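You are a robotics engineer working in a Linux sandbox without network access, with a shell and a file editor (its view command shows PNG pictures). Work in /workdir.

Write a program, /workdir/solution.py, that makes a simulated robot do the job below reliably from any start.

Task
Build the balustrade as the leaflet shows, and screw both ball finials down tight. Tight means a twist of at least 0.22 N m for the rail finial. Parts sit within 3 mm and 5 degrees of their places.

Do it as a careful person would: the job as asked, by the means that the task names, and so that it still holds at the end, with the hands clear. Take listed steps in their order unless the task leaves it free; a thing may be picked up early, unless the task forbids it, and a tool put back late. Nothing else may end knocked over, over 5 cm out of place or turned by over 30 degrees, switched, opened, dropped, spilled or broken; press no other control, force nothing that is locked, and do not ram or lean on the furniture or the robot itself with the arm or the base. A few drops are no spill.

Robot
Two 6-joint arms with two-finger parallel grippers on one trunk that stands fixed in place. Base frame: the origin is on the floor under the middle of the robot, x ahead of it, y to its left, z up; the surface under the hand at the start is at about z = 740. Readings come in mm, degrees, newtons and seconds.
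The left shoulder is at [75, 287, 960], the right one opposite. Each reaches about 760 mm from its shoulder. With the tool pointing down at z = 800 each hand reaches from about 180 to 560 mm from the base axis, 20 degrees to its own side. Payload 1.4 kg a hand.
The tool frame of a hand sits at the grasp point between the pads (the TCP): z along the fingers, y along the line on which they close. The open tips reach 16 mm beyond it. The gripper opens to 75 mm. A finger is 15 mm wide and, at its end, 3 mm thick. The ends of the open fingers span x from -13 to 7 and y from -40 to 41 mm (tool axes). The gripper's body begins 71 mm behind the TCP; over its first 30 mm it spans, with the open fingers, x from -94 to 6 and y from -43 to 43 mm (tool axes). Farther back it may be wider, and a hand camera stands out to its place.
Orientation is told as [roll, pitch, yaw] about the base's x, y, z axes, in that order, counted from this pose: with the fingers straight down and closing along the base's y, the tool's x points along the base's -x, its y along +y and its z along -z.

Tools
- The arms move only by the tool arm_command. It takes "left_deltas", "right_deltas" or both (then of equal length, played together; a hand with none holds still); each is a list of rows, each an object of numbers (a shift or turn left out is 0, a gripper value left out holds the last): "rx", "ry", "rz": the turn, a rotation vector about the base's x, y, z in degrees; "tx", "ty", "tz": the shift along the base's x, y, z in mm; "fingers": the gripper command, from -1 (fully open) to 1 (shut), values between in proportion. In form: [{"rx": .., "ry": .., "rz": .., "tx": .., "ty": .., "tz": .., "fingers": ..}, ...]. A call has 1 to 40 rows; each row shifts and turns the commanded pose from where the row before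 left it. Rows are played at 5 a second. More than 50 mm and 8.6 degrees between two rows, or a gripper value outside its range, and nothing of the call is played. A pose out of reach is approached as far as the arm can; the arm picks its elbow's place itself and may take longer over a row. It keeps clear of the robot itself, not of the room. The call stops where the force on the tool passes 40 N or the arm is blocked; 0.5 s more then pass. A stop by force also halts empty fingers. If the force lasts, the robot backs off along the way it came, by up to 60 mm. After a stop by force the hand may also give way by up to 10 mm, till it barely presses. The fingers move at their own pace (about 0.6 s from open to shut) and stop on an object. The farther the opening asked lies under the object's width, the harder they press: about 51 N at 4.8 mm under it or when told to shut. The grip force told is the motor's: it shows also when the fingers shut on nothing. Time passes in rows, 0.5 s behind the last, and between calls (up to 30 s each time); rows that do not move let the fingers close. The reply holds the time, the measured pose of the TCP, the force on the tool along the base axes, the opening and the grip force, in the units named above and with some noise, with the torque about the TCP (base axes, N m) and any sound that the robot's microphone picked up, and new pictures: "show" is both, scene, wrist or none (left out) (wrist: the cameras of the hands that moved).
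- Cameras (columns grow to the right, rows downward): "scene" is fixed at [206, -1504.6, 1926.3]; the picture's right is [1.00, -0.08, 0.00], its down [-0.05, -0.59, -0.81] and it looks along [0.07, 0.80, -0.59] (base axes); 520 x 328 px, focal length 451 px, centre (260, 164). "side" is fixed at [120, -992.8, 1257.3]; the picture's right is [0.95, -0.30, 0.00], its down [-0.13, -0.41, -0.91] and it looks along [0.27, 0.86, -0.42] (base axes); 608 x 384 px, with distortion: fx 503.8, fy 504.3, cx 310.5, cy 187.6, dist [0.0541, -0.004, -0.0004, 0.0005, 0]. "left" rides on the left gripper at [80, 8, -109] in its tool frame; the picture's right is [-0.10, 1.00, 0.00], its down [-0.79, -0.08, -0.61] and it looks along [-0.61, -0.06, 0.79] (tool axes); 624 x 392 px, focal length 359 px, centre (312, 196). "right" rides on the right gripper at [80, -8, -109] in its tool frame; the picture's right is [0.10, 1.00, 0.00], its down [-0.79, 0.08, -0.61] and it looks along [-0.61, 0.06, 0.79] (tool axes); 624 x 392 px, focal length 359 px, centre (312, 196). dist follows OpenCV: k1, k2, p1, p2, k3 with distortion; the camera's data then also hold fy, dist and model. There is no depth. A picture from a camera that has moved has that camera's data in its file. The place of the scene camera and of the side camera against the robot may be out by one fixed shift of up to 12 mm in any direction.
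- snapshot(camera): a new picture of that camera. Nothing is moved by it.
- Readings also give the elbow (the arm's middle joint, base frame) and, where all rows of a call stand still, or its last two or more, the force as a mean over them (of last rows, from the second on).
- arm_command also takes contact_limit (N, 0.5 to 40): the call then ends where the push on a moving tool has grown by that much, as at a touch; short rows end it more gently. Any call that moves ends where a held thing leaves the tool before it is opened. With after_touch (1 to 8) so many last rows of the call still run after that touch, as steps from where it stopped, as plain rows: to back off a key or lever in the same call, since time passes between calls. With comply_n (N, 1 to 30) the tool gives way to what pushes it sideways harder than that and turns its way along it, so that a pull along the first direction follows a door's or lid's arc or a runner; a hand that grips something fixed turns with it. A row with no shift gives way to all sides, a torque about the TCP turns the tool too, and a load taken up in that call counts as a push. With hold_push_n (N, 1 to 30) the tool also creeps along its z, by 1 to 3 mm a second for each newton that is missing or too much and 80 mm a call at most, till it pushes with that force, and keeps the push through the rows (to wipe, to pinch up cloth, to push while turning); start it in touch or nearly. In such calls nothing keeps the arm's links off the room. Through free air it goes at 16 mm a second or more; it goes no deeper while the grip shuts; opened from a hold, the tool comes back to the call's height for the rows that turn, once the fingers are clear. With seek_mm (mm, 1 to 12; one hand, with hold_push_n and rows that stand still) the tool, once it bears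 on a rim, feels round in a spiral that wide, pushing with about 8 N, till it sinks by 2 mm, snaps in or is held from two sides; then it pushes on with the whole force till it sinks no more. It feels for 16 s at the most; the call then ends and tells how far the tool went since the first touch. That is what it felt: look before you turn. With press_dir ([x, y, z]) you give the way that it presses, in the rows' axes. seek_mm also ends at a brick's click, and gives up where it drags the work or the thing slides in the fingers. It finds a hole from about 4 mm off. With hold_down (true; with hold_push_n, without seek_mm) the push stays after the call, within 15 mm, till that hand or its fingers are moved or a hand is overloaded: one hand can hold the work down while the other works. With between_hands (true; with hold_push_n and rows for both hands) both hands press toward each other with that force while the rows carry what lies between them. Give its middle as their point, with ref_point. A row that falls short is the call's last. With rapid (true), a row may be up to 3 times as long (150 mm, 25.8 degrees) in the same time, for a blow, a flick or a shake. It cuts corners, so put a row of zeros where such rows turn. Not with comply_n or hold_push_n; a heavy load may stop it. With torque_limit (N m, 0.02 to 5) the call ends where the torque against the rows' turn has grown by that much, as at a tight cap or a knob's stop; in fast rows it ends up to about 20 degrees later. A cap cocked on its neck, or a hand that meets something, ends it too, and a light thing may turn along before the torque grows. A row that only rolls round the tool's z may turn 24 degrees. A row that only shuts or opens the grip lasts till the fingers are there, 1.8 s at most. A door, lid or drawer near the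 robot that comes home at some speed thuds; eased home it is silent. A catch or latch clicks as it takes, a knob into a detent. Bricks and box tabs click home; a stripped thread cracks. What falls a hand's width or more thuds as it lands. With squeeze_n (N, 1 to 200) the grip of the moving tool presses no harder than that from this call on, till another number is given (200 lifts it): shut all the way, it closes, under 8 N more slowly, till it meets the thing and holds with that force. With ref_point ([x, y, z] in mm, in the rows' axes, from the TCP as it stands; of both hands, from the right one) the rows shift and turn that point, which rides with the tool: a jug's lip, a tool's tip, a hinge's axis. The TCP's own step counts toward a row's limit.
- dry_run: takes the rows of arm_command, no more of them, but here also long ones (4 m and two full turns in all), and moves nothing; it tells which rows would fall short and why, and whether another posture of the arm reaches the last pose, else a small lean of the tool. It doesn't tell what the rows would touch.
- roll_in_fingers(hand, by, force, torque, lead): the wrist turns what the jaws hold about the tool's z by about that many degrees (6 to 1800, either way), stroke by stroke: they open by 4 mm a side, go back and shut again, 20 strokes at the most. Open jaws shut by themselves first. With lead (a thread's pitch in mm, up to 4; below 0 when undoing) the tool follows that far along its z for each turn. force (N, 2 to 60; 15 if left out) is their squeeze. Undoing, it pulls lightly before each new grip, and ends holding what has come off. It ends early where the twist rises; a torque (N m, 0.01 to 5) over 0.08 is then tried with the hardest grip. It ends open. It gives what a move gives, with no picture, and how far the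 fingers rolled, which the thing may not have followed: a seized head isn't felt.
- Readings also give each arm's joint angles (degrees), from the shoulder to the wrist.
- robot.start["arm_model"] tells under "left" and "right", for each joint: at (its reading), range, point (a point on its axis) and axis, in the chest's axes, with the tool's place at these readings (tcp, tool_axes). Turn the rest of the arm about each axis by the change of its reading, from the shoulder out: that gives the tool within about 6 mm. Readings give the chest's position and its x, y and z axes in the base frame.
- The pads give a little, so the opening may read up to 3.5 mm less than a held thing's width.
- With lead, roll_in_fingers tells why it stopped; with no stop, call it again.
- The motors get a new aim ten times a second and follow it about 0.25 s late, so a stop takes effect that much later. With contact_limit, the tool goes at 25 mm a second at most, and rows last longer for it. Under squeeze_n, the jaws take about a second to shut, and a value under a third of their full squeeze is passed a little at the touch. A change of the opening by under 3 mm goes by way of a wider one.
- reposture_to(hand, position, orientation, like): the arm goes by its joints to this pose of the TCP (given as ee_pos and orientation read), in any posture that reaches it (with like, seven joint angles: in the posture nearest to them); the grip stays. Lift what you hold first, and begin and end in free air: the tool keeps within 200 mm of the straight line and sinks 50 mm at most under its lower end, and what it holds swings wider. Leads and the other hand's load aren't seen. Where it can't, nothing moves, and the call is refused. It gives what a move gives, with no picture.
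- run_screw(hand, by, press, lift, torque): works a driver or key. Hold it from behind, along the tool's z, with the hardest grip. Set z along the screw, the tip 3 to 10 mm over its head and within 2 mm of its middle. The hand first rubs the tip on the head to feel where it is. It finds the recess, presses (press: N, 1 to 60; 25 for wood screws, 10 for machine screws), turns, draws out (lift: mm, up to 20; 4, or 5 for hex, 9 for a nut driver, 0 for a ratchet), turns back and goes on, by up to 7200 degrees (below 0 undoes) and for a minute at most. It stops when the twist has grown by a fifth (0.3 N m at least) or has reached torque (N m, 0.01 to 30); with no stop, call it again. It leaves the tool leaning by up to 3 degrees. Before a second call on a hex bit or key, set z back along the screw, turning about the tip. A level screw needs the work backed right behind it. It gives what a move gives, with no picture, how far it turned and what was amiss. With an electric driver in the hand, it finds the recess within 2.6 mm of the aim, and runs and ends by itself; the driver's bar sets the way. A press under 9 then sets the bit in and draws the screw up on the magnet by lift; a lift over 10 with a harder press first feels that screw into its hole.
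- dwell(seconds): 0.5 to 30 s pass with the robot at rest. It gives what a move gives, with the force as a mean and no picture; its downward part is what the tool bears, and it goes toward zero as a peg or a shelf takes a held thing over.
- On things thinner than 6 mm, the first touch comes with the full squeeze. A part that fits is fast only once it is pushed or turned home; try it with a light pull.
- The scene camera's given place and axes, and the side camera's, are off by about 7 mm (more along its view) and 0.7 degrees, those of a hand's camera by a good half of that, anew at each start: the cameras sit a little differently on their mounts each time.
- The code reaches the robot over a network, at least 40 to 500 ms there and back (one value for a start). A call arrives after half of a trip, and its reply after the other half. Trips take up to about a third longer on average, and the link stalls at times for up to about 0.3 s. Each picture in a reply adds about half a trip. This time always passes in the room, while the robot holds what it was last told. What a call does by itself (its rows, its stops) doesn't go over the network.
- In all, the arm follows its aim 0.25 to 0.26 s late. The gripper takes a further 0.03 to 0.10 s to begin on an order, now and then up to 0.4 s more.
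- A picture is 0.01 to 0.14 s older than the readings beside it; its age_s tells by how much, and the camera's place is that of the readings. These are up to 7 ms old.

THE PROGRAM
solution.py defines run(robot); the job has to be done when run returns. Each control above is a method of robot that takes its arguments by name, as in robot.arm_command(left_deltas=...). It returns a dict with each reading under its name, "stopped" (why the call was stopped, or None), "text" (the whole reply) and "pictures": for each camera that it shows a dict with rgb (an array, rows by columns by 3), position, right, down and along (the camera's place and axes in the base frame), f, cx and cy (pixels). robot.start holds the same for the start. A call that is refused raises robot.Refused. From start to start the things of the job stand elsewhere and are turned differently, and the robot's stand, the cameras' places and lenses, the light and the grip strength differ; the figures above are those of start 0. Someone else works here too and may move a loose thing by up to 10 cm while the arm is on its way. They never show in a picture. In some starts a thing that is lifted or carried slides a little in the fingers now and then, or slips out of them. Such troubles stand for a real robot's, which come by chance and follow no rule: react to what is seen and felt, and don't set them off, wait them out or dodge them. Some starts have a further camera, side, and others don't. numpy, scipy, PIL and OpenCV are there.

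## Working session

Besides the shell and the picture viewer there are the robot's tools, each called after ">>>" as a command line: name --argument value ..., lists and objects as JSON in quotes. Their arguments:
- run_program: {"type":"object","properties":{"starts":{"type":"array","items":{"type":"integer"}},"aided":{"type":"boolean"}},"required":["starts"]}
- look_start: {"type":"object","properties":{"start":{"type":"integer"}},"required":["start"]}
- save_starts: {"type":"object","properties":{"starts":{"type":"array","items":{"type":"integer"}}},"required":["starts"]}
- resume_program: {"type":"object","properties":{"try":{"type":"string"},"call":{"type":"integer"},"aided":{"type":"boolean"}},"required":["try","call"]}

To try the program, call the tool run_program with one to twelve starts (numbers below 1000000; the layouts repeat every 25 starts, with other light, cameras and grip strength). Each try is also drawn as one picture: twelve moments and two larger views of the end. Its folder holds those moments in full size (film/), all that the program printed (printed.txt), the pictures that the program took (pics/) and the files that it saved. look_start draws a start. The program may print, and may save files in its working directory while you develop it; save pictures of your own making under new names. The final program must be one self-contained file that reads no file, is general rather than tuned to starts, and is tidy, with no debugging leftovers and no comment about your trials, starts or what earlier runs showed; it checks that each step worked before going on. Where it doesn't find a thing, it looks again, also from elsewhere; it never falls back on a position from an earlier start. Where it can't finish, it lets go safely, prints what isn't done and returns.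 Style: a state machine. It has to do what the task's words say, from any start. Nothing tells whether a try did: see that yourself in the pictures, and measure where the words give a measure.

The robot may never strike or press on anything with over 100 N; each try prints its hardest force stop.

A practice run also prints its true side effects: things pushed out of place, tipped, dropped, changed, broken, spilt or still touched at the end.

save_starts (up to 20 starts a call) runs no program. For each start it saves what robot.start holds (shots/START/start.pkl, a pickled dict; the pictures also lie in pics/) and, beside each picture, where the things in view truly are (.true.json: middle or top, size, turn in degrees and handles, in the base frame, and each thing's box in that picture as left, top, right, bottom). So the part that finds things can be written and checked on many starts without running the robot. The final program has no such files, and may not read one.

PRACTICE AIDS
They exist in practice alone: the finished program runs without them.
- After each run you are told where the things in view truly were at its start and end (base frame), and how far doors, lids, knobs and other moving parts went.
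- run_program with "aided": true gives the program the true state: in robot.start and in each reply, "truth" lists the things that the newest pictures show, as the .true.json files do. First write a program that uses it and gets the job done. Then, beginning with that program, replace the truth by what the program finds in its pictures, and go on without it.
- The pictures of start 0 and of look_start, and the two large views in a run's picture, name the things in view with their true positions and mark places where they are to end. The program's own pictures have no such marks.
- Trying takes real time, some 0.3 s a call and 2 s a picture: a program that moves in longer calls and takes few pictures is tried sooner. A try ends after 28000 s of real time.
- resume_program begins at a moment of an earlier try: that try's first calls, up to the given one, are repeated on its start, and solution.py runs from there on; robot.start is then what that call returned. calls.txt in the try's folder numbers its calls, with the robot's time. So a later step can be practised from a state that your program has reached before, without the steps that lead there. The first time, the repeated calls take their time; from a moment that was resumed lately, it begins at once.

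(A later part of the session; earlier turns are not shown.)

>>> run_program --starts '[75,78,77,82,90,76,88,92,97,83,91,96]' --aided true

```text
start 75: the program ran to its end; ended at 867 s after 357 calls; force stops 0; side effects: none; picture: runs/015_start75/film.png
truly, at the start (base frame, mm): balustrade base middle [389.0, -48.0, 844.0], turned 93.0 degrees; post foot cover middle [319.0, 243.0, 764.0], turned 120.0 degrees; post foot cover middle [211.0, 284.0, 764.0], turned 46.0 degrees; plain baluster middle [454.0, 360.0, 837.0], turned -85.0 degrees; plain baluster middle [459.0, 300.0, 837.0], turned -85.0 degrees; plain baluster middle [464.0, 241.0, 837.0], turned -85.0 degrees; baluster sleeve middle [558.0, 90.0, 763.0], turned -71.0 degrees; baluster cup middle [313.0, 430.0, 755.0], turned -69.0 degrees; baluster sleeve middle [184.0, -18.0, 763.0], turned -103.0 degrees; baluster bead middle [522.0, -15.0, 756.0], turned -40.0 degrees; baluster bead middle [493.0, -277.0, 771.0], turned 75.0 degrees; slim urn middle [482.0, -354.0, 786.0], turned 59.0 degrees; top rail middle [258.0, -14.0, 771.0], turned -84.0 degrees; finial collar middle [240.0, -275.0, 761.0], turned -90.0 degrees; finial collar middle [240.0, -345.0, 761.0], turned -90.0 degrees; rail finial middle [367.0, -490.0, 763.0], turned -150.0 degrees
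truly, at the end (base frame, mm): balustrade base middle [389.0, -48.0, 844.0], turned 93.0 degrees; post foot cover middle [319.0, 243.0, 764.0], turned 120.0 degrees; post foot cover middle [211.0, 284.0, 764.0], turned 46.0 degrees; plain baluster middle [454.0, 360.0, 837.0], turned -85.0 degrees; plain baluster middle [389.0, -48.0, 837.0], turned -138.0 degrees; plain baluster middle [464.0, 241.0, 837.0], turned -85.0 degrees; baluster sleeve middle [558.0, 90.0, 763.0], turned -71.0 degrees; baluster cup middle [389.0, -49.0, 795.0], turned 37.0 degrees; baluster sleeve middle [184.0, -18.0, 763.0], turned -103.0 degrees; baluster bead middle [522.0, -15.0, 756.0], turned -40.0 degrees; baluster bead middle [493.0, -277.0, 771.0], turned 75.0 degrees; slim urn middle [389.0, -49.0, 841.0], turned 104.0 degrees; top rail middle [389.0, -47.0, 919.0], turned -87.0 degrees; finial collar middle [240.0, -275.0, 761.0], turned -90.0 degrees; finial collar middle [240.0, -345.0, 761.0], turned -90.0 degrees; rail finial middle [367.0, -490.0, 763.0], turned -150.0 degrees
filled 4 troubles 0 cpu 21

start 78: the program ran to its end; ended at 861 s after 607 calls; force stops 0; side effects: none; picture: runs/015_start78/film.png
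truly, at the start (base frame, mm): balustrade base middle [450.0, 10.0, 844.0], turned -90.0 degrees; post foot cover middle [268.0, 270.0, 764.0], turned -66.0 degrees; plain baluster middle [430.0, 404.0, 837.0], turned -90.0 degrees; plain baluster middle [430.0, 344.0, 837.0], turned -90.0 degrees; plain baluster middle [430.0, 284.0, 837.0], turned -90.0 degrees; baluster sleeve middle [551.0, 262.0, 763.0], turned -18.0 degrees; baluster cup middle [347.0, -1.0, 755.0], turned -25.0 degrees; baluster sleeve middle [333.0, 171.0, 763.0], turned -128.0 degrees; baluster bead middle [200.0, -363.0, 771.0], turned 126.0 degrees; baluster bead middle [291.0, -325.0, 771.0], turned 71.0 degrees; slim urn middle [557.0, 7.0, 771.0], turned -77.0 degrees; top rail middle [253.0, 9.0, 771.0], turned -87.0 degrees; finial collar middle [226.0, -220.0, 761.0], turned -91.0 degrees; finial collar middle [263.0, -445.0, 746.0], turned -15.0 degrees; rail finial middle [373.0, -431.0, 763.0], turned -32.0 degrees; rail finial middle [458.0, -189.0, 778.0], turned -105.0 degrees
truly, at the end (base frame, mm): balustrade base middle [450.0, 10.0, 844.0], turned -90.0 degrees; post foot cover middle [268.0, 270.0, 764.0], turned -66.0 degrees; post foot cover middle [253.0, 496.0, 749.0], turned 52.0 degrees; plain baluster middle [450.0, 70.0, 837.0], turned -61.0 degrees; plain baluster middle [430.0, 344.0, 837.0], turned -90.0 degrees; plain baluster middle [430.0, 284.0, 837.0], turned -90.0 degrees; baluster sleeve middle [449.0, 70.0, 803.0], turned 109.0 degrees; baluster cup middle [347.0, -1.0, 755.0], turned -25.0 degrees; baluster sleeve middle [333.0, 171.0, 763.0], turned -128.0 degrees; baluster bead middle [219.0, -308.0, 771.0], turned 125.0 degrees; baluster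 bead middle [450.0, 71.0, 842.0], turned 53.0 degrees; slim urn middle [557.0, 7.0, 771.0], turned -77.0 degrees; top rail middle [450.0, 11.0, 919.0], turned -90.0 degrees; finial collar middle [226.0, -220.0, 761.0], turned -91.0 degrees; finial collar middle [450.0, -115.0, 934.0], turned 26.0 degrees; rail finial middle [373.0, -431.0, 763.0], turned -32.0 degrees
filled 5 troubles 5 cpu 33

start 77: the program ran to its end; ended at 708 s after 273 calls; force stops 0; side effects: bal rail0 is still touched; picture: runs/015_start77/film.png
truly, at the start (base frame, mm): balustrade base middle [514.0, -38.0, 844.0], turned -91.0 degrees; post foot cover middle [586.0, 258.0, 749.0], turned -110.0 degrees; post foot cover middle [386.0, 70.0, 749.0], turned -48.0 degrees; plain baluster middle [498.0, 355.0, 837.0], turned -88.0 degrees; plain baluster middle [500.0, 295.0, 837.0], turned -88.0 degrees; plain baluster middle [502.0, 235.0, 837.0], turned -88.0 degrees; baluster sleeve middle [578.0, 327.0, 763.0], turned 2.0 degrees; baluster cup middle [410.0, 273.0, 770.0], turned -93.0 degrees; baluster sleeve middle [315.0, 194.0, 778.0], turned 123.0 degrees; baluster bead middle [378.0, -191.0, 756.0], turned 163.0 degrees; baluster bead middle [578.0, -364.0, 756.0], turned -78.0 degrees; slim urn middle [371.0, -274.0, 786.0], turned 13.0 degrees; top rail middle [303.0, -28.0, 771.0], turned -89.0 degrees; finial collar middle [369.0, -50.0, 746.0], turned -81.0 degrees; finial collar middle [381.0, -134.0, 746.0], turned -89.0 degrees; rail finial middle [301.0, -364.0, 778.0], turned 162.0 degrees
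truly, at the end (base frame, mm): balustrade base middle [501.0, -31.0, 844.0], turned -97.0 degrees; post foot cover middle [586.0, 258.0, 749.0], turned -110.0 degrees; post foot cover middle [386.0, 70.0, 749.0], turned -48.0 degrees; plain baluster middle [498.0, 355.0, 837.0], turned -88.0 degrees; plain baluster middle [500.0, 295.0, 837.0], turned -88.0 degrees; plain baluster middle [502.0, 235.0, 837.0], turned -88.0 degrees; baluster sleeve middle [578.0, 327.0, 763.0], turned 2.0 degrees; baluster cup middle [410.0, 273.0, 770.0], turned -93.0 degrees; baluster sleeve middle [315.0, 194.0, 778.0], turned 123.0 degrees; baluster bead middle [378.0, -191.0, 756.0], turned 163.0 degrees; baluster bead middle [578.0, -364.0, 756.0], turned -78.0 degrees; slim urn middle [371.0, -274.0, 786.0], turned 13.0 degrees; top rail middle [509.0, -27.0, 989.0], turned -97.0 degrees; finial collar middle [369.0, -50.0, 746.0], turned -81.0 degrees; finial collar middle [381.0, -134.0, 746.0], turned -89.0 degrees; rail finial middle [301.0, -364.0, 778.0], turned 162.0 degrees
filled 0 troubles 6 cpu 30

start 82: the program ran to its end; ended at 657 s after 255 calls; force stops 0; side effects: bal rail0 is still touched; picture: runs/015_start82/film.png
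truly, at the start (base frame, mm): balustrade base middle [500.0, 60.0, 844.0], turned -90.0 degrees; post foot cover middle [371.0, 531.0, 749.0], turned -112.0 degrees; post foot cover middle [373.0, 308.0, 764.0], turned -3.0 degrees; plain baluster middle [510.0, 425.0, 837.0], turned -90.0 degrees; plain baluster middle [510.0, 365.0, 837.0], turned -90.0 degrees; plain baluster middle [510.0, 305.0, 837.0], turned -90.0 degrees; baluster sleeve middle [405.0, 124.0, 763.0], turned 174.0 degrees; baluster cup middle [394.0, 207.0, 755.0], turned 18.0 degrees; baluster sleeve middle [380.0, 47.0, 763.0], turned -93.0 degrees; baluster bead middle [363.0, -174.0, 771.0], turned -98.0 degrees; baluster bead middle [480.0, -150.0, 771.0], turned -157.0 degrees; slim urn middle [515.0, -343.0, 786.0], turned 26.0 degrees; top rail middle [311.0, 77.0, 771.0], turned -89.0 degrees; finial collar middle [350.0, -405.0, 746.0], turned 36.0 degrees; finial collar middle [290.0, -245.0, 761.0], turned -90.0 degrees; rail finial middle [238.0, -322.0, 763.0], turned -173.0 degrees
truly, at the end (base frame, mm): balustrade base middle [500.0, 60.0, 844.0], turned -90.0 degrees; post foot cover middle [371.0, 531.0, 749.0], turned -112.0 degrees; post foot cover middle [373.0, 308.0, 764.0], turned -3.0 degrees; plain baluster middle [510.0, 425.0, 837.0], turned -90.0 degrees; plain baluster middle [510.0, 365.0, 837.0], turned -90.0 degrees; plain baluster middle [510.0, 305.0, 837.0], turned -90.0 degrees; baluster sleeve middle [405.0, 124.0, 763.0], turned 174.0 degrees; baluster cup middle [394.0, 207.0, 755.0], turned 18.0 degrees; baluster sleeve middle [380.0, 47.0, 763.0], turned -93.0 degrees; baluster bead middle [363.0, -174.0, 771.0], turned -98.0 degrees;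 baluster bead middle [480.0, -150.0, 771.0], turned -157.0 degrees; slim urn middle [515.0, -343.0, 786.0], turned 26.0 degrees; top rail middle [505.0, 59.0, 984.0], turned 91.0 degrees; finial collar middle [350.0, -405.0, 746.0], turned 36.0 degrees; finial collar middle [290.0, -245.0, 761.0], turned -90.0 degrees; rail finial middle [238.0, -322.0, 763.0], turned -173.0 degrees
filled 0 troubles 6 cpu 27

start 90: the program ran to its end; ended at 342 s after 125 calls; force stops 0; side effects: none; picture: runs/015_start90/film.png
truly, at the start (base frame, mm): balustrade base middle [400.0, -90.0, 844.0], turned -90.0 degrees; post foot cover middle [281.0, 239.0, 764.0], turned -119.0 degrees; post foot cover middle [391.0, 379.0, 749.0], turned 8.0 degrees; plain baluster middle [410.0, 275.0, 837.0], turned -90.0 degrees; plain baluster middle [410.0, 215.0, 837.0], turned -90.0 degrees; plain baluster middle [410.0, 155.0, 837.0], turned -90.0 degrees; baluster sleeve middle [215.0, 197.0, 778.0], turned -54.0 degrees; baluster cup middle [199.0, 362.0, 755.0], turned 50.0 degrees; baluster sleeve middle [310.0, 82.0, 763.0], turned -5.0 degrees; baluster bead middle [291.0, -282.0, 771.0], turned -46.0 degrees; baluster bead middle [219.0, -567.0, 756.0], turned 43.0 degrees; slim urn middle [288.0, -416.0, 786.0], turned -179.0 degrees; top rail middle [205.0, -95.0, 771.0], turned -94.0 degrees; finial collar middle [190.0, -325.0, 761.0], turned -90.0 degrees; finial collar middle [190.0, -395.0, 761.0], turned -90.0 degrees; rail finial middle [230.0, -501.0, 778.0], turned -97.0 degrees
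truly, at the end (base frame, mm): balustrade base middle [400.0, -90.0, 844.0], turned -90.0 degrees; post foot cover middle [281.0, 239.0, 764.0], turned -119.0 degrees; post foot cover middle [391.0, 379.0, 749.0], turned 8.0 degrees; plain baluster middle [410.0, 275.0, 837.0], turned -90.0 degrees; plain baluster middle [410.0, 215.0, 837.0], turned -90.0 degrees; plain baluster middle [410.0, 155.0, 837.0], turned -90.0 degrees; baluster sleeve middle [215.0, 197.0, 778.0], turned -54.0 degrees; baluster cup middle [199.0, 362.0, 755.0], turned 50.0 degrees; baluster sleeve middle [310.0, 82.0, 763.0], turned -5.0 degrees; baluster bead middle [291.0, -282.0, 771.0], turned -46.0 degrees; baluster bead middle [219.0, -567.0, 756.0], turned 43.0 degrees; slim urn middle [288.0, -416.0, 786.0], turned -179.0 degrees; top rail middle [205.0, -95.0, 771.0], turned -94.0 degrees; finial collar middle [559.0, -61.0, 746.0], turned 30.0 degrees; finial collar middle [190.0, -395.0, 761.0], turned -90.0 degrees; rail finial middle [230.0, -501.0, 778.0], turned -97.0 degrees
filled 0 troubles 6 cpu 17

start 76: the program ran to its end; ended at 851 s after 316 calls; force stops 0; side effects: none; picture: runs/015_start76/film.png
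truly, at the start (base frame, mm): balustrade base middle [467.0, -37.0, 844.0], turned -89.0 degrees; post foot cover middle [275.0, 304.0, 764.0], turned -20.0 degrees; post foot cover middle [497.0, 196.0, 749.0], turned 14.0 degrees; plain baluster middle [441.0, 343.0, 837.0], turned -94.0 degrees; plain baluster middle [436.0, 283.0, 837.0], turned -94.0 degrees; plain baluster middle [432.0, 223.0, 837.0], turned -94.0 degrees; baluster sleeve middle [378.0, 175.0, 778.0], turned 1.0 degrees; baluster cup middle [372.0, 420.0, 762.0], turned 48.0 degrees; baluster sleeve middle [216.0, 114.0, 763.0], turned -1.0 degrees; baluster bead middle [448.0, -305.0, 771.0], turned -16.0 degrees; baluster bead middle [380.0, -504.0, 756.0], turned -44.0 degrees; slim urn middle [489.0, -407.0, 786.0], turned -147.0 degrees; top rail middle [260.0, -40.0, 771.0], turned -90.0 degrees; finial collar middle [240.0, -275.0, 761.0], turned -90.0 degrees; finial collar middle [343.0, -104.0, 746.0], turned -174.0 degrees; rail finial middle [339.0, -316.0, 778.0], turned 73.0 degrees
truly, at the end (base frame, mm): balustrade base middle [531.0, -110.0, 844.0], turned -93.0 degrees; post foot cover middle [275.0, 304.0, 764.0], turned -20.0 degrees; post foot cover middle [497.0, 196.0, 749.0], turned 14.0 degrees; plain baluster middle [531.0, -110.0, 837.0], turned -79.0 degrees; plain baluster middle [528.0, -170.0, 837.0], turned -158.0 degrees; plain baluster middle [534.0, -50.0, 837.0], turned -120.0 degrees; baluster sleeve middle [534.0, -50.0, 803.0], turned -70.0 degrees; baluster cup middle [531.0, -111.0, 795.0], turned -34.0 degrees; baluster sleeve middle [528.0, -170.0, 803.0], turned -156.0 degrees; baluster bead middle [449.0, -348.0, 771.0], turned -23.0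 degrees; baluster bead middle [341.0, 62.0, 756.0], turned 80.0 degrees; slim urn middle [531.0, -111.0, 841.0], turned 8.0 degrees; top rail middle [260.0, -40.0, 771.0], turned -90.0 degrees; finial collar middle [247.0, -293.0, 761.0], turned -97.0 degrees; finial collar middle [343.0, -104.0, 746.0], turned -174.0 degrees; rail finial middle [340.0, -347.0, 778.0], turned 65.0 degrees
filled 7 troubles 1 cpu 27

start 88: the program ran to its end; ended at 884 s after 330 calls; force stops 0; side effects: none; picture: runs/015_start88/film.png
truly, at the start (base frame, mm): balustrade base middle [450.0, -40.0, 844.0], turned -90.0 degrees; post foot cover middle [366.0, 382.0, 764.0], turned -166.0 degrees; post foot cover middle [210.0, 387.0, 761.0], turned 75.0 degrees; plain baluster middle [451.0, 337.0, 837.0], turned -87.0 degrees; plain baluster middle [454.0, 277.0, 837.0], turned -87.0 degrees; plain baluster middle [457.0, 217.0, 837.0], turned -87.0 degrees; baluster sleeve middle [495.0, 179.0, 778.0], turned 13.0 degrees; baluster cup middle [542.0, 252.0, 755.0], turned 25.0 degrees; baluster sleeve middle [331.0, 210.0, 778.0], turned -134.0 degrees; baluster bead middle [287.0, -505.0, 756.0], turned -13.0 degrees; baluster bead middle [214.0, -170.0, 756.0], turned 50.0 degrees; slim urn middle [533.0, -316.0, 762.0], turned 75.0 degrees; top rail middle [273.0, -11.0, 761.0], turned -122.0 degrees; finial collar middle [240.0, -275.0, 761.0], turned -90.0 degrees; finial collar middle [240.0, -345.0, 761.0], turned -90.0 degrees; rail finial middle [446.0, -237.0, 778.0], turned 69.0 degrees
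truly, at the end (base frame, mm): balustrade base middle [450.0, -40.0, 844.0], turned -90.0 degrees; post foot cover middle [366.0, 382.0, 764.0], turned -166.0 degrees; post foot cover middle [210.0, 387.0, 761.0], turned 75.0 degrees; plain baluster middle [449.0, -39.0, 837.0], turned -67.0 degrees; plain baluster middle [449.0, 21.0, 837.0], turned -134.0 degrees; plain baluster middle [450.0, -100.0, 837.0], turned -141.0 degrees; baluster sleeve middle [449.0, 21.0, 803.0], turned 18.0 degrees; baluster cup middle [449.0, -39.0, 795.0], turned 7.0 degrees; baluster sleeve middle [450.0, -100.0, 803.0], turned -176.0 degrees; baluster bead middle [287.0, -505.0, 756.0], turned -13.0 degrees; baluster bead middle [214.0, -170.0, 756.0], turned 50.0 degrees; slim urn middle [449.0, -39.0, 841.0], turned 117.0 degrees; top rail middle [273.0, -11.0, 761.0], turned -122.0 degrees; finial collar middle [240.0, -275.0, 761.0], turned -90.0 degrees; finial collar middle [240.0, -345.0, 761.0], turned -90.0 degrees; rail finial middle [446.0, -237.0, 778.0], turned 69.0 degrees
filled 6 troubles 1 cpu 30

start 92: the program ran to its end; ended at 857 s after 351 calls; force stops 0; side effects: bal rail0 is still touched; picture: runs/015_start92/film.png
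truly, at the start (base frame, mm): balustrade base middle [470.0, -51.0, 844.0], turned -91.0 degrees; post foot cover middle [450.0, 422.0, 749.0], turned 14.0 degrees; post foot cover middle [531.0, 270.0, 749.0], turned 117.0 degrees; plain baluster middle [454.0, 320.0, 837.0], turned -87.0 degrees; plain baluster middle [457.0, 260.0, 837.0], turned -87.0 degrees; plain baluster middle [461.0, 200.0, 837.0], turned -87.0 degrees; baluster sleeve middle [272.0, 267.0, 778.0], turned -30.0 degrees; baluster cup middle [311.0, 351.0, 770.0], turned -146.0 degrees; baluster sleeve middle [334.0, 429.0, 763.0], turned -48.0 degrees; baluster bead middle [204.0, -494.0, 756.0], turned 13.0 degrees; baluster bead middle [435.0, -271.0, 771.0], turned -108.0 degrees; slim urn middle [278.0, -280.0, 786.0], turned 53.0 degrees; top rail middle [261.0, -61.0, 771.0], turned -88.0 degrees; finial collar middle [212.0, -289.0, 761.0], turned -90.0 degrees; finial collar middle [212.0, -359.0, 761.0], turned -90.0 degrees; rail finial middle [335.0, -137.0, 763.0], turned 19.0 degrees
truly, at the end (base frame, mm): balustrade base middle [470.0, -51.0, 844.0], turned -91.0 degrees; post foot cover middle [450.0, 422.0, 749.0], turned 14.0 degrees; post foot cover middle [531.0, 270.0, 749.0], turned 117.0 degrees; plain baluster middle [469.0, -112.0, 837.0], turned -81.0 degrees; plain baluster middle [469.0, -51.0, 837.0], turned -142.0 degrees; plain baluster middle [471.0, 8.0, 837.0], turned -117.0 degrees; baluster sleeve middle [468.0, -112.0, 803.0], turned 24.0 degrees; baluster cup middle [469.0, -51.0, 795.0], turned -105.0 degrees; baluster sleeve middle [470.0, 9.0, 803.0], turned 41.0 degrees; baluster bead middle [470.0, 9.0, 842.0], turned 174.0 degrees;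 baluster bead middle [469.0, -112.0, 842.0], turned -103.0 degrees; slim urn middle [469.0, -51.0, 841.0], turned 107.0 degrees; top rail middle [264.0, -59.0, 819.0], turned -88.0 degrees; finial collar middle [212.0, -289.0, 761.0], turned -90.0 degrees; finial collar middle [212.0, -359.0, 761.0], turned -90.0 degrees; rail finial middle [335.0, -137.0, 763.0], turned 19.0 degrees
filled 9 troubles 0 cpu 27

start 97: the program ran to its end; ended at 853 s after 307 calls; force stops 0; side effects: none; picture: runs/015_start97/film.png
truly, at the start (base frame, mm): balustrade base middle [464.0, 18.0, 844.0], turned -92.0 degrees; post foot cover middle [324.0, 418.0, 764.0], turned 11.0 degrees; post foot cover middle [239.0, 323.0, 764.0], turned -91.0 degrees; plain baluster middle [460.0, 375.0, 837.0], turned -90.0 degrees; plain baluster middle [460.0, 315.0, 837.0], turned -90.0 degrees; plain baluster middle [460.0, 255.0, 837.0], turned -90.0 degrees; baluster sleeve middle [253.0, 170.0, 751.0], turned -180.0 degrees; baluster cup middle [182.0, 232.0, 762.0], turned -80.0 degrees; baluster sleeve middle [185.0, 458.0, 763.0], turned 30.0 degrees; baluster bead middle [362.0, -437.0, 756.0], turned -82.0 degrees; baluster bead middle [431.0, -202.0, 771.0], turned 47.0 degrees; slim urn middle [258.0, -465.0, 771.0], turned 121.0 degrees; top rail middle [329.0, 31.0, 749.0], turned -94.0 degrees; finial collar middle [194.0, -60.0, 746.0], turned 167.0 degrees; finial collar middle [240.0, -295.0, 761.0], turned -90.0 degrees; rail finial middle [325.0, -355.0, 778.0], turned -97.0 degrees
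truly, at the end (base frame, mm): balustrade base middle [464.0, 18.0, 844.0], turned -92.0 degrees; post foot cover middle [324.0, 418.0, 764.0], turned 11.0 degrees; post foot cover middle [239.0, 323.0, 764.0], turned -91.0 degrees; plain baluster middle [467.0, 79.0, 837.0], turned -130.0 degrees; plain baluster middle [462.0, -42.0, 837.0], turned -74.0 degrees; plain baluster middle [465.0, 18.0, 837.0], turned -144.0 degrees; baluster sleeve middle [467.0, 79.0, 803.0], turned -32.0 degrees; baluster cup middle [465.0, 18.0, 795.0], turned 144.0 degrees; baluster sleeve middle [462.0, -42.0, 803.0], turned 106.0 degrees; baluster bead middle [362.0, -437.0, 756.0], turned -82.0 degrees; baluster bead middle [431.0, -202.0, 771.0], turned 48.0 degrees; slim urn middle [258.0, -465.0, 771.0], turned 121.0 degrees; top rail middle [329.0, 31.0, 749.0], turned -94.0 degrees; finial collar middle [194.0, -60.0, 746.0], turned 167.0 degrees; finial collar middle [240.0, -295.0, 761.0], turned -90.0 degrees; rail finial middle [325.0, -355.0, 778.0], turned -97.0 degrees
filled 5 troubles 1 cpu 28

start 83: the program ran to its end; ended at 787 s after 336 calls; force stops 0; side effects: none; picture: runs/015_start83/film.png
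truly, at the start (base frame, mm): balustrade base middle [665.0, 35.0, 844.0], turned -25.0 degrees; post foot cover middle [675.0, 258.0, 757.0], turned 104.0 degrees; post foot cover middle [382.0, 481.0, 749.0], turned -136.0 degrees; plain baluster middle [625.0, 371.0, 837.0], turned -95.0 degrees; plain baluster middle [620.0, 311.0, 837.0], turned -95.0 degrees; plain baluster middle [614.0, 251.0, 837.0], turned -95.0 degrees; baluster sleeve middle [520.0, 234.0, 778.0], turned 59.0 degrees; baluster cup middle [442.0, 386.0, 770.0], turned -149.0 degrees; baluster sleeve middle [349.0, -14.0, 763.0], turned 161.0 degrees; baluster bead middle [487.0, -159.0, 756.0], turned 15.0 degrees; baluster bead middle [556.0, -373.0, 771.0], turned -49.0 degrees; slim urn middle [452.0, -467.0, 771.0], turned -7.0 degrees; top rail middle [422.0, -11.0, 771.0], turned -89.0 degrees; finial collar middle [390.0, -452.0, 746.0], turned -13.0 degrees; finial collar middle [390.0, -295.0, 761.0], turned -90.0 degrees; rail finial middle [364.0, -390.0, 778.0], turned -84.0 degrees
truly, at the end (base frame, mm): balustrade base middle [599.0, 82.0, 844.0], turned -32.0 degrees; post foot cover middle [679.0, 263.0, 757.0], turned 94.0 degrees; post foot cover middle [383.0, 489.0, 749.0], turned -134.0 degrees; plain baluster middle [629.0, 383.0, 837.0], turned -96.0 degrees; plain baluster middle [622.0, 323.0, 837.0], turned -96.0 degrees; plain baluster middle [616.0, 263.0, 837.0], turned -96.0 degrees; baluster sleeve middle [382.0, -222.0, 778.0], turned -28.0 degrees; baluster cup middle [339.0, 180.0, 755.0], turned 174.0 degrees; baluster sleeve middle [349.0, -14.0, 763.0], turned 161.0 degrees; baluster bead middle [487.0, -159.0, 756.0], turned 15.0 degrees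; baluster bead middle [556.0, -373.0, 771.0], turned -49.0 degrees; slim urn middle [452.0, -467.0, 771.0], turned -7.0 degrees; top rail middle [414.0, -12.0, 771.0], turned -85.0 degrees; finial collar middle [390.0, -452.0, 746.0], turned -13.0 degrees; finial collar middle [390.0, -295.0, 761.0], turned -90.0 degrees; rail finial middle [364.0, -390.0, 778.0], turned -84.0 degrees
filled 0 troubles 6 cpu 45

start 91: the program ran to its end; ended at 841 s after 352 calls; force stops 0; side effects: bal rail0 is still touched; picture: runs/015_start91/film.png
truly, at the start (base frame, mm): balustrade base middle [600.0, -27.0, 844.0], turned 27.0 degrees; post foot cover middle [642.0, 292.0, 749.0], turned -133.0 degrees; post foot cover middle [388.0, 421.0, 749.0], turned 43.0 degrees; plain baluster middle [560.0, 325.0, 837.0], turned -90.0 degrees; plain baluster middle [560.0, 265.0, 837.0], turned -90.0 degrees; plain baluster middle [560.0, 205.0, 837.0], turned -90.0 degrees; baluster sleeve middle [358.0, 229.0, 778.0], turned 60.0 degrees; baluster cup middle [293.0, 399.0, 755.0], turned 35.0 degrees; baluster sleeve middle [459.0, 419.0, 763.0], turned -65.0 degrees; baluster bead middle [562.0, -280.0, 771.0], turned -96.0 degrees; baluster bead middle [490.0, -240.0, 771.0], turned 43.0 degrees; slim urn middle [339.0, -498.0, 771.0], turned -137.0 degrees; top rail middle [379.0, -33.0, 771.0], turned -94.0 degrees; finial collar middle [299.0, -193.0, 746.0], turned -116.0 degrees; finial collar middle [340.0, -345.0, 761.0], turned -90.0 degrees; rail finial middle [498.0, -568.0, 756.0], turned -156.0 degrees
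truly, at the end (base frame, mm): balustrade base middle [515.0, -29.0, 844.0], turned 61.0 degrees; post foot cover middle [575.0, 81.0, 789.0], turned -96.0 degrees; post foot cover middle [455.0, -139.0, 789.0], turned 21.0 degrees; plain baluster middle [560.0, 325.0, 837.0], turned -90.0 degrees; plain baluster middle [560.0, 265.0, 837.0], turned -90.0 degrees; plain baluster middle [560.0, 205.0, 837.0], turned -90.0 degrees; baluster sleeve middle [358.0, 229.0, 778.0], turned 60.0 degrees; baluster cup middle [293.0, 399.0, 755.0], turned 35.0 degrees; baluster sleeve middle [459.0, 419.0, 763.0], turned -65.0 degrees; baluster bead middle [562.0, -280.0, 771.0], turned -96.0 degrees; baluster bead middle [462.0, -401.0, 771.0], turned -134.0 degrees; slim urn middle [339.0, -498.0, 771.0], turned -137.0 degrees; top rail middle [516.0, -29.0, 987.0], turned -119.0 degrees; finial collar middle [299.0, -193.0, 746.0], turned -116.0 degrees; finial collar middle [340.0, -345.0, 761.0], turned -90.0 degrees; rail finial middle [498.0, -568.0, 756.0], turned -156.0 degrees
filled 2 troubles 6 cpu 32

start 96: the program ran to its end; ended at 436 s after 164 calls; force stops 0; side effects: none; picture: runs/015_start96/film.png
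truly, at the start (base frame, mm): balustrade base middle [702.0, 96.0, 844.0], turned 168.0 degrees; post foot cover middle [507.0, 317.0, 764.0], turned 74.0 degrees; post foot cover middle [627.0, 449.0, 749.0], turned -130.0 degrees; plain baluster middle [560.0, 475.0, 837.0], turned -90.0 degrees; plain baluster middle [560.0, 415.0, 837.0], turned -90.0 degrees; plain baluster middle [560.0, 355.0, 837.0], turned -90.0 degrees; baluster sleeve middle [258.0, 426.0, 751.0], turned 89.0 degrees; baluster cup middle [468.0, 581.0, 755.0], turned 156.0 degrees; baluster sleeve middle [406.0, 363.0, 778.0], turned -142.0 degrees; baluster bead middle [594.0, -257.0, 756.0], turned 119.0 degrees; baluster bead middle [279.0, -99.0, 771.0], turned -45.0 degrees; slim urn middle [317.0, -305.0, 786.0], turned 52.0 degrees; top rail middle [360.0, 114.0, 771.0], turned -90.0 degrees; finial collar middle [296.0, 137.0, 746.0], turned -156.0 degrees; finial collar middle [416.0, -366.0, 746.0], turned 13.0 degrees; rail finial middle [434.0, 31.0, 763.0], turned 125.0 degrees
truly, at the end (base frame, mm): balustrade base middle [496.0, 87.0, 844.0], turned 120.0 degrees; post foot cover middle [558.0, -20.0, 789.0], turned 109.0 degrees; post foot cover middle [683.0, 461.0, 749.0], turned -131.0 degrees; plain baluster middle [560.0, 475.0, 837.0], turned -90.0 degrees; plain baluster middle [560.0, 415.0, 837.0], turned -90.0 degrees; plain baluster middle [560.0, 355.0, 837.0], turned -90.0 degrees; baluster sleeve middle [258.0, 426.0, 751.0], turned 89.0 degrees; baluster cup middle [468.0, 581.0, 755.0], turned 156.0 degrees; baluster sleeve middle [406.0, 363.0, 778.0], turned -142.0 degrees; baluster bead middle [594.0, -257.0, 756.0], turned 119.0 degrees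; baluster bead middle [279.0, -99.0, 771.0], turned -45.0 degrees; slim urn middle [317.0, -305.0, 786.0], turned 52.0 degrees; top rail middle [342.0, 113.0, 771.0], turned -82.0 degrees; finial collar middle [296.0, 137.0, 746.0], turned -156.0 degrees; finial collar middle [416.0, -366.0, 746.0], turned 13.0 degrees; rail finial middle [434.0, 31.0, 763.0], turned 125.0 degrees
filled 1 troubles 6 cpu 16
```

```bash
cd /workdir; wc -l src/*; ls runs | tail -30; cat x1.py; cat oracle.py
```

```text
   128 src/10_geometry.py
   148 src/20_kinematics.py
   233 src/30_arm.py
   136 src/40_parts.py
   184 src/50_eye.py
   266 src/60_chart.py
   100 src/62_floor.py
   192 src/65_scene.py
   242 src/70_planner.py
   114 src/72_towing.py
    91 src/75_lookout.py
   198 src/78_hands.py
   201 src/85_job.py
  2233 total
011_start18
011_start19
011_start20
011_start21
011_start22
011_start23
011_start24
012_start12
012_start15
013_start0
013_start15
013_start21
014_start50
014_start51
014_start52
014_start53
014_start57
014_start65
015_start75
015_start76
015_start77
015_start78
015_start82
015_start83
015_start88
015_start90
015_start91
015_start92
015_start96
015_start97
def settle_test(job):
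    arm=job.arms[0];out=[]
    for place,lean in(((520,-50,930),55),((330,130,850),25),((560,190,905),65)):
        place=np.array(place,float);axes=tool_axes(heading(place-arm.build.root)+10,lean);arm.travel(arm.build.solve(place+15*UP,axes),job.scene.solids(),gap=20);goal=arm.build.solve(place,axes)
        b=arm.build.burden(goal);f=FRICTION[0]+FRICTION[1]*abs(b);mid=goal+SAG[0]+SAG[1]*b;up=goal-arm.build.solve(place+15*UP,axes);way=np.where(up<0,-1.,1);swing=way*np.maximum(.8-abs(up),0)
        for m in 'ABCDE':
            for rep in range(5):
                arm.trim=np.zeros(6);t=REC.last['clock'];o=[]
                if m=='A': arm.settle(place,axes,15*UP,tries=1)
                if m=='B': arm.follow(goal-np.outer([1,1,1,.75,.5,.35,.22,.13,.07,.03,0],up)-np.outer([0,1,1,.5,.3,.2,.12,.07,.03,.01,0],swing),rest=1)
                if m=='C':
                    arm.follow(goal-.4*way-np.outer([1,1,1,.6,.25,0],up)-np.outer([0,1,1,.5,0,0],swing),rest=1)
                    for _ in range(3):
                        o.append(arm.joints-goal);d=goal-arm.joints;arm.play([arm.command+d*(d*way>0)*.85],rest=1)
                    arm.goal=goal
                if m in'DE':
                    arm.follow(goal-np.outer([1,1,.5,0],up));amp=np.linspace(1.7,.5,14) if m=='D' else np.linspace(1.35,.65,8);c=mid+np.outer(amp*(-1.)**np.arange(1,len(amp)+1),f*[1,1,-1,1,1,1])
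                    arm.play(np.vstack([np.repeat(c,1+(m=='E'),0),mid]))
                out.append((lean,m,arm.joints-goal,arm.pose()[0]-place,REC.last['clock']-t,o))
        arm.slide(place+15*UP)
    pickle.dump(out,open('settle.pkl','wb'))
def body_test(job):
    out=[]
    for arm in job.arms:
        job.lookout.engage(arm);arm.travel(mirrored(np.array([-35.,0,10,-30,0,0]),arm),job.scene.solids());n=0
        while n<130:
            T=mirrored(RANDOM.uniform([-100,-20,-50,-150,-70,-110],[30,80,60,-10,70,110],(4000,6)),arm);p,A=IDEAL[arm.name].tool(T);balls=IDEAL[arm.name].balls(T,50);c=clearance(balls,ROBOT_BODY,200)
            T=T[(c<40)&(c>-40)&(p[:,2]>745)&(A[:,2,2]<-.25)&(p[:,0]>100)]
            for g in T[:130-n]:
                path=np.linspace(arm.command,g,41);p,A=IDEAL[arm.name].tool(path);steps=np.c_[np.diff(p,axis=0),turn_vector(A[1:]@inverse(A[:-1]))];n+=1
                try: out.append((arm.name,path,REC.dry_run(**{arm.name+'_deltas':[dict(zip(("tx","ty","tz","rx","ry","rz"),s)) for s in steps.tolist()]})['text']))
                except REC.Refused as e: out.append((arm.name,path,'refused '+str(e)))
    pickle.dump(out,open('body.pkl','wb'))
EXP={75:settle_test,78:body_test}.get(START)
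LIGHT_SQUEEZE={82:25,90:10}.get(START,15)
def SETUP(job):
    S=job.scene.seats
    if START in(77,82,90):
        for s in S: s.step+=10*(s.step<6)+2*(s.step>6 and s.x>0)
    if START in(76,88,92,97):
        for s in S: s.step+=10*(s.step==2)
    if START in(83,91,96):
        for s in S: s.step+=10*(2<s.step<6)
    if START in(75,78):
        for s in S: s.step+=10*(s.step==2 or(2<s.step<6 and s.x!=(0 if START==75 else 60)))
_follow=Arm.follow
def follow(arm,goals,*a,**k):
    if REC.last['clock']>TMAX+150: raise RuntimeError('time')
    r=_follow(arm,goals,*a,**k)
    if REC.job.state is State.TIGHTEN and k.get('rest')==2:
        t=true('finial',arm.pose()[0]);say('|%.2f'%r[arm.name+'_moment'][2],t and '%d %d'%(t['centre'][2]-740,t['yaw']),*[l for l in r['text'].split('\n') if 'heard' in l])
    return r
Arm.follow=follow
_features=Chart.features;Chart.features=lambda s:[f for f in _features(s) if not f[0].carrier]
_inspect=Lookout.inspect
Lookout.inspect=lambda s,p,slope=65,distances=(170,230),across=0*UP:_inspect(s,p,slope+RANDOM.uniform(-18,18),np.array(distances)*RANDOM.uniform(.8,1.15),across*RANDOM.integers(2))
def oracle(r,hands,arm,*a):
    p,A=arm.pose();e=err(arm.held.kind,p+A@arm.held.centre)@A*[1,0,1]
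    if norm(e)>2.5:
        say('ORACLE',e);arm.held=hands.scene.marked(replace(arm.held,centre=arm.held.centre-e),arm,.3,1.)
hook(Hands,'study_load',after=oracle)
_allow=Scene.allow_sliding;Scene.allow_sliding=lambda s,arm,amount:None
def extra(r,job):
    for _ in range(1):
        with suppress(NoWay): job.lookout.inspect(job.scene.base.point(job.seat.x,job.seat.z+20),35,(200,300))
hook(Job,'check',after=extra)
```

```bash
cd /workdir; cat src/85_job*.py
```

```text
# ---------------------------------------------------------------- the state machine

class State(Enum):
    SURVEY = auto()
    TAKE_STOCK = auto()
    SEARCH = auto()
    PLACE_BASE = auto()
    CHOOSE = auto()
    PICK = auto()
    SET_DOWN = auto()
    FIT = auto()
    CHECK = auto()
    TIGHTEN = auto()
    RECOVER = auto()
    FINISH = auto()
    DONE = auto()


class Job:
    """Each state is the method of its name, and returns the next state."""

    PATIENCE = 60       # changes of state allowed between two finished seats
    MOST_PULLS = 14

    def __init__(self, robot):
        self.robot, self.arms = robot, [Arm(robot, name) for name in SIDES]
        self.arms[0].other, self.arms[1].other = self.arms[1], self.arms[0]
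        self.scene = Scene(self.arms)
        self.planner, self.towing, self.lookout = Planner(self.scene), Towing(self.scene), Lookout(self.scene)
        self.hands = Hands(self.scene, self.planner, self.lookout)
        self.state, self.patience = State.SURVEY, self.PATIENCE
        self.seat = self.move = self.inspected = None
        self.hint = np.array([350.0, 0, TABLE_Z])       # where to begin looking for what is missing
        self.searches = self.pulls = self.attempts = 0

    def advance(self):
        try:
            self.state = getattr(self, self.state.name.lower())()
        except (Trouble, self.robot.Refused) as trouble:
            print(f"Trouble: {trouble}.")
            self.state = State.RECOVER
        self.patience -= 1
        if self.patience < 0 and self.state is not State.DONE:
            self.state = State.FINISH

    def survey(self):
        for arm in self.arms:
            arm.anchor()
        self.lookout.survey()
        return State.TAKE_STOCK

    def take_stock(self):
        scene = self.scene
        if not scene.base:
            return State.SEARCH
        for seat in scene.open_seats():
            if seat.step == scene.step and seat.kind != "finial" and self.sits(scene.occupant(seat), seat):
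                self.fill(seat)
        self.seat = next((seat for seat in scene.seats if seat.kind == "finial" and seat.filled and not seat.tight), None)
        if self.seat:
            return State.TIGHTEN
        if not scene.open_seats():
            return State.FINISH
        if not scene.loose(scene.next_seat().kind) or (scene.missing() and self.searches < 6):
            return State.SEARCH
        awkward = self.towing.awkwardness(scene.base.pose[None])[0] > 0
        return State.PLACE_BASE if awkward and self.pulls < self.MOST_PULLS else State.CHOOSE

    def search(self):
        self.searches += 1
        self.patience += 1.5
        if not self.lookout.search(self.hint):
            self.scene.floor.searched[:] = False
            self.patience -= 20
        self.scene.fit_furniture()
        return State.TAKE_STOCK

    def place_base(self):
        self.pulls += 1
        self.hands.look_at_base(1)
        pull, blockers = self.towing.next_pull()
        self.patience = self.PATIENCE
        if blockers:
            self.move = self.planner.removal(blockers[0], self.scene.base.footing())
            return State.PICK
        if not pull:
            return State.CHOOSE
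        self.hands.tow(*pull)
        return State.TAKE_STOCK

    def choose(self):
        """Takes a close look at the next part, and then plans its move."""
        scene = self.scene
        self.seat = scene.next_seat()
        inspected, self.inspected = self.inspected, None
        for part in scene.loose(self.seat.kind):
            if part.marks == inspected:
                self.move = self.planner.route(part, self.seat)
                return State.PICK
        part, before = self.planner.part_for(self.seat), scene.chart.pictures
        for mark in part.marks:
            if mark in scene.chart.marks:
                self.lookout.inspect(scene.chart.value(mark))
        for mark in part.marks:
            mark.credit -= 1.0 * (mark.seen <= before)
        if min(mark.seen for mark in part.marks) > before:
            self.inspected = part.marks
        else:
            self.lose_track(part.centre)
        if part.kind == "rail":
            scene.fit_furniture()
        return State.TAKE_STOCK

    def pick(self):
        self.attempts = 0
        self.hands.pick(self.move)
        return State.SET_DOWN if self.move.rest else State.FIT

    def set_down(self):
        self.hands.set_down(self.move.arm, self.move.rest)
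        return State.TAKE_STOCK

    def fit(self):
        self.attempts += 1
        way = self.planner.way_in(self.move.arm, self.seat)
        if way is None or self.attempts > 5:
            return State.SET_DOWN
        return State.CHECK if self.hands.fit(self.move.arm, self.seat, *way, helped=self.attempts > 1) else State.FIT

    def sits(self, part, seat, higher=0.0):
        return bool(part) and min(mark.seen for mark in part.marks) >= 0 and -4 < part.centre[2] - TABLE_Z - seat.z < 4 + higher

    def look_at(self, seat):
        """The part that is seen on a seat's line, if any is in three tries."""
        scene, before = self.scene, self.scene.chart.pictures
        for _ in range(3):
            for _, point, _ in scene.base.seated(seat).landmarks()[:1 + (seat.kind == "rail")]:
                self.lookout.inspect(point, 35, across=scene.base.axes[:, 0])
            part = scene.occupant(seat)
            if part and min(mark.seen for mark in part.marks) > before:
                return part

    def fill(self, seat):
        seat.filled, self.patience = True, self.PATIENCE
        print(f"Step {seat.step}: the {seat.kind} is in place.")

    def check(self):
        """A part that was felt to go in counts as seated, unless it is seen to hang higher."""
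        part = self.look_at(self.seat)
        if part and not self.sits(part, self.seat, (THREAD_LENGTH + 2) * (self.seat.kind == "finial")):
            raise Trouble(f"the {self.seat.kind} is not down in its seat")
        self.fill(self.seat)
        return State.TAKE_STOCK

    def tighten(self):
        part = self.scene.occupant(self.seat) or self.look_at(self.seat)
        if not part:
            self.seat.filled = False
            raise Trouble("the finial is not on its stud")
        firm = self.hands.tighten(self.seat, part)
        part = self.look_at(self.seat)
        if not firm or (part and not self.sits(part, self.seat)):
            raise Trouble("the finial is not tight yet")
        self.seat.tight, self.patience = True, self.PATIENCE
        return State.TAKE_STOCK

    def lose_track(self, place):
        self.hint, self.searches = place, 0
        self.scene.floor.searched[:] = False

    def recover(self):
        self.inspected = None
        for arm in self.arms:
            lost = arm.held and not width_fits(arm.held.kind, arm.grip(SHUT))
            if lost:
                self.lose_track(arm.pose()[0])
                self.scene.let_go(arm)
            self.hands.withdraw(arm)
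            if lost:
                self.lookout.inspect(self.hint * FLAT + (TABLE_Z + 50) * UP, 50, (260, 330))
        if any(arm.held for arm in self.arms):
            return State.SET_DOWN if self.move.rest else State.FIT
        return State.TAKE_STOCK

    def finish(self):
        for arm in self.arms:
            with suppress(Trouble, self.robot.Refused):
                self.hands.withdraw(arm)
                if arm.held:
                    self.hands.set_down(arm, None)
                self.lookout.park(arm)
        for seat in self.scene.seats:
            if not seat.filled or (seat.kind == "finial" and not seat.tight):
                print(f"Not done: step {seat.step}, the {seat.kind} is not {'tight' if seat.filled else 'in place'}.")
        return State.DONE


def run(robot):
    job = Job(robot)
    while job.state is not State.DONE:
        job.advance()
```

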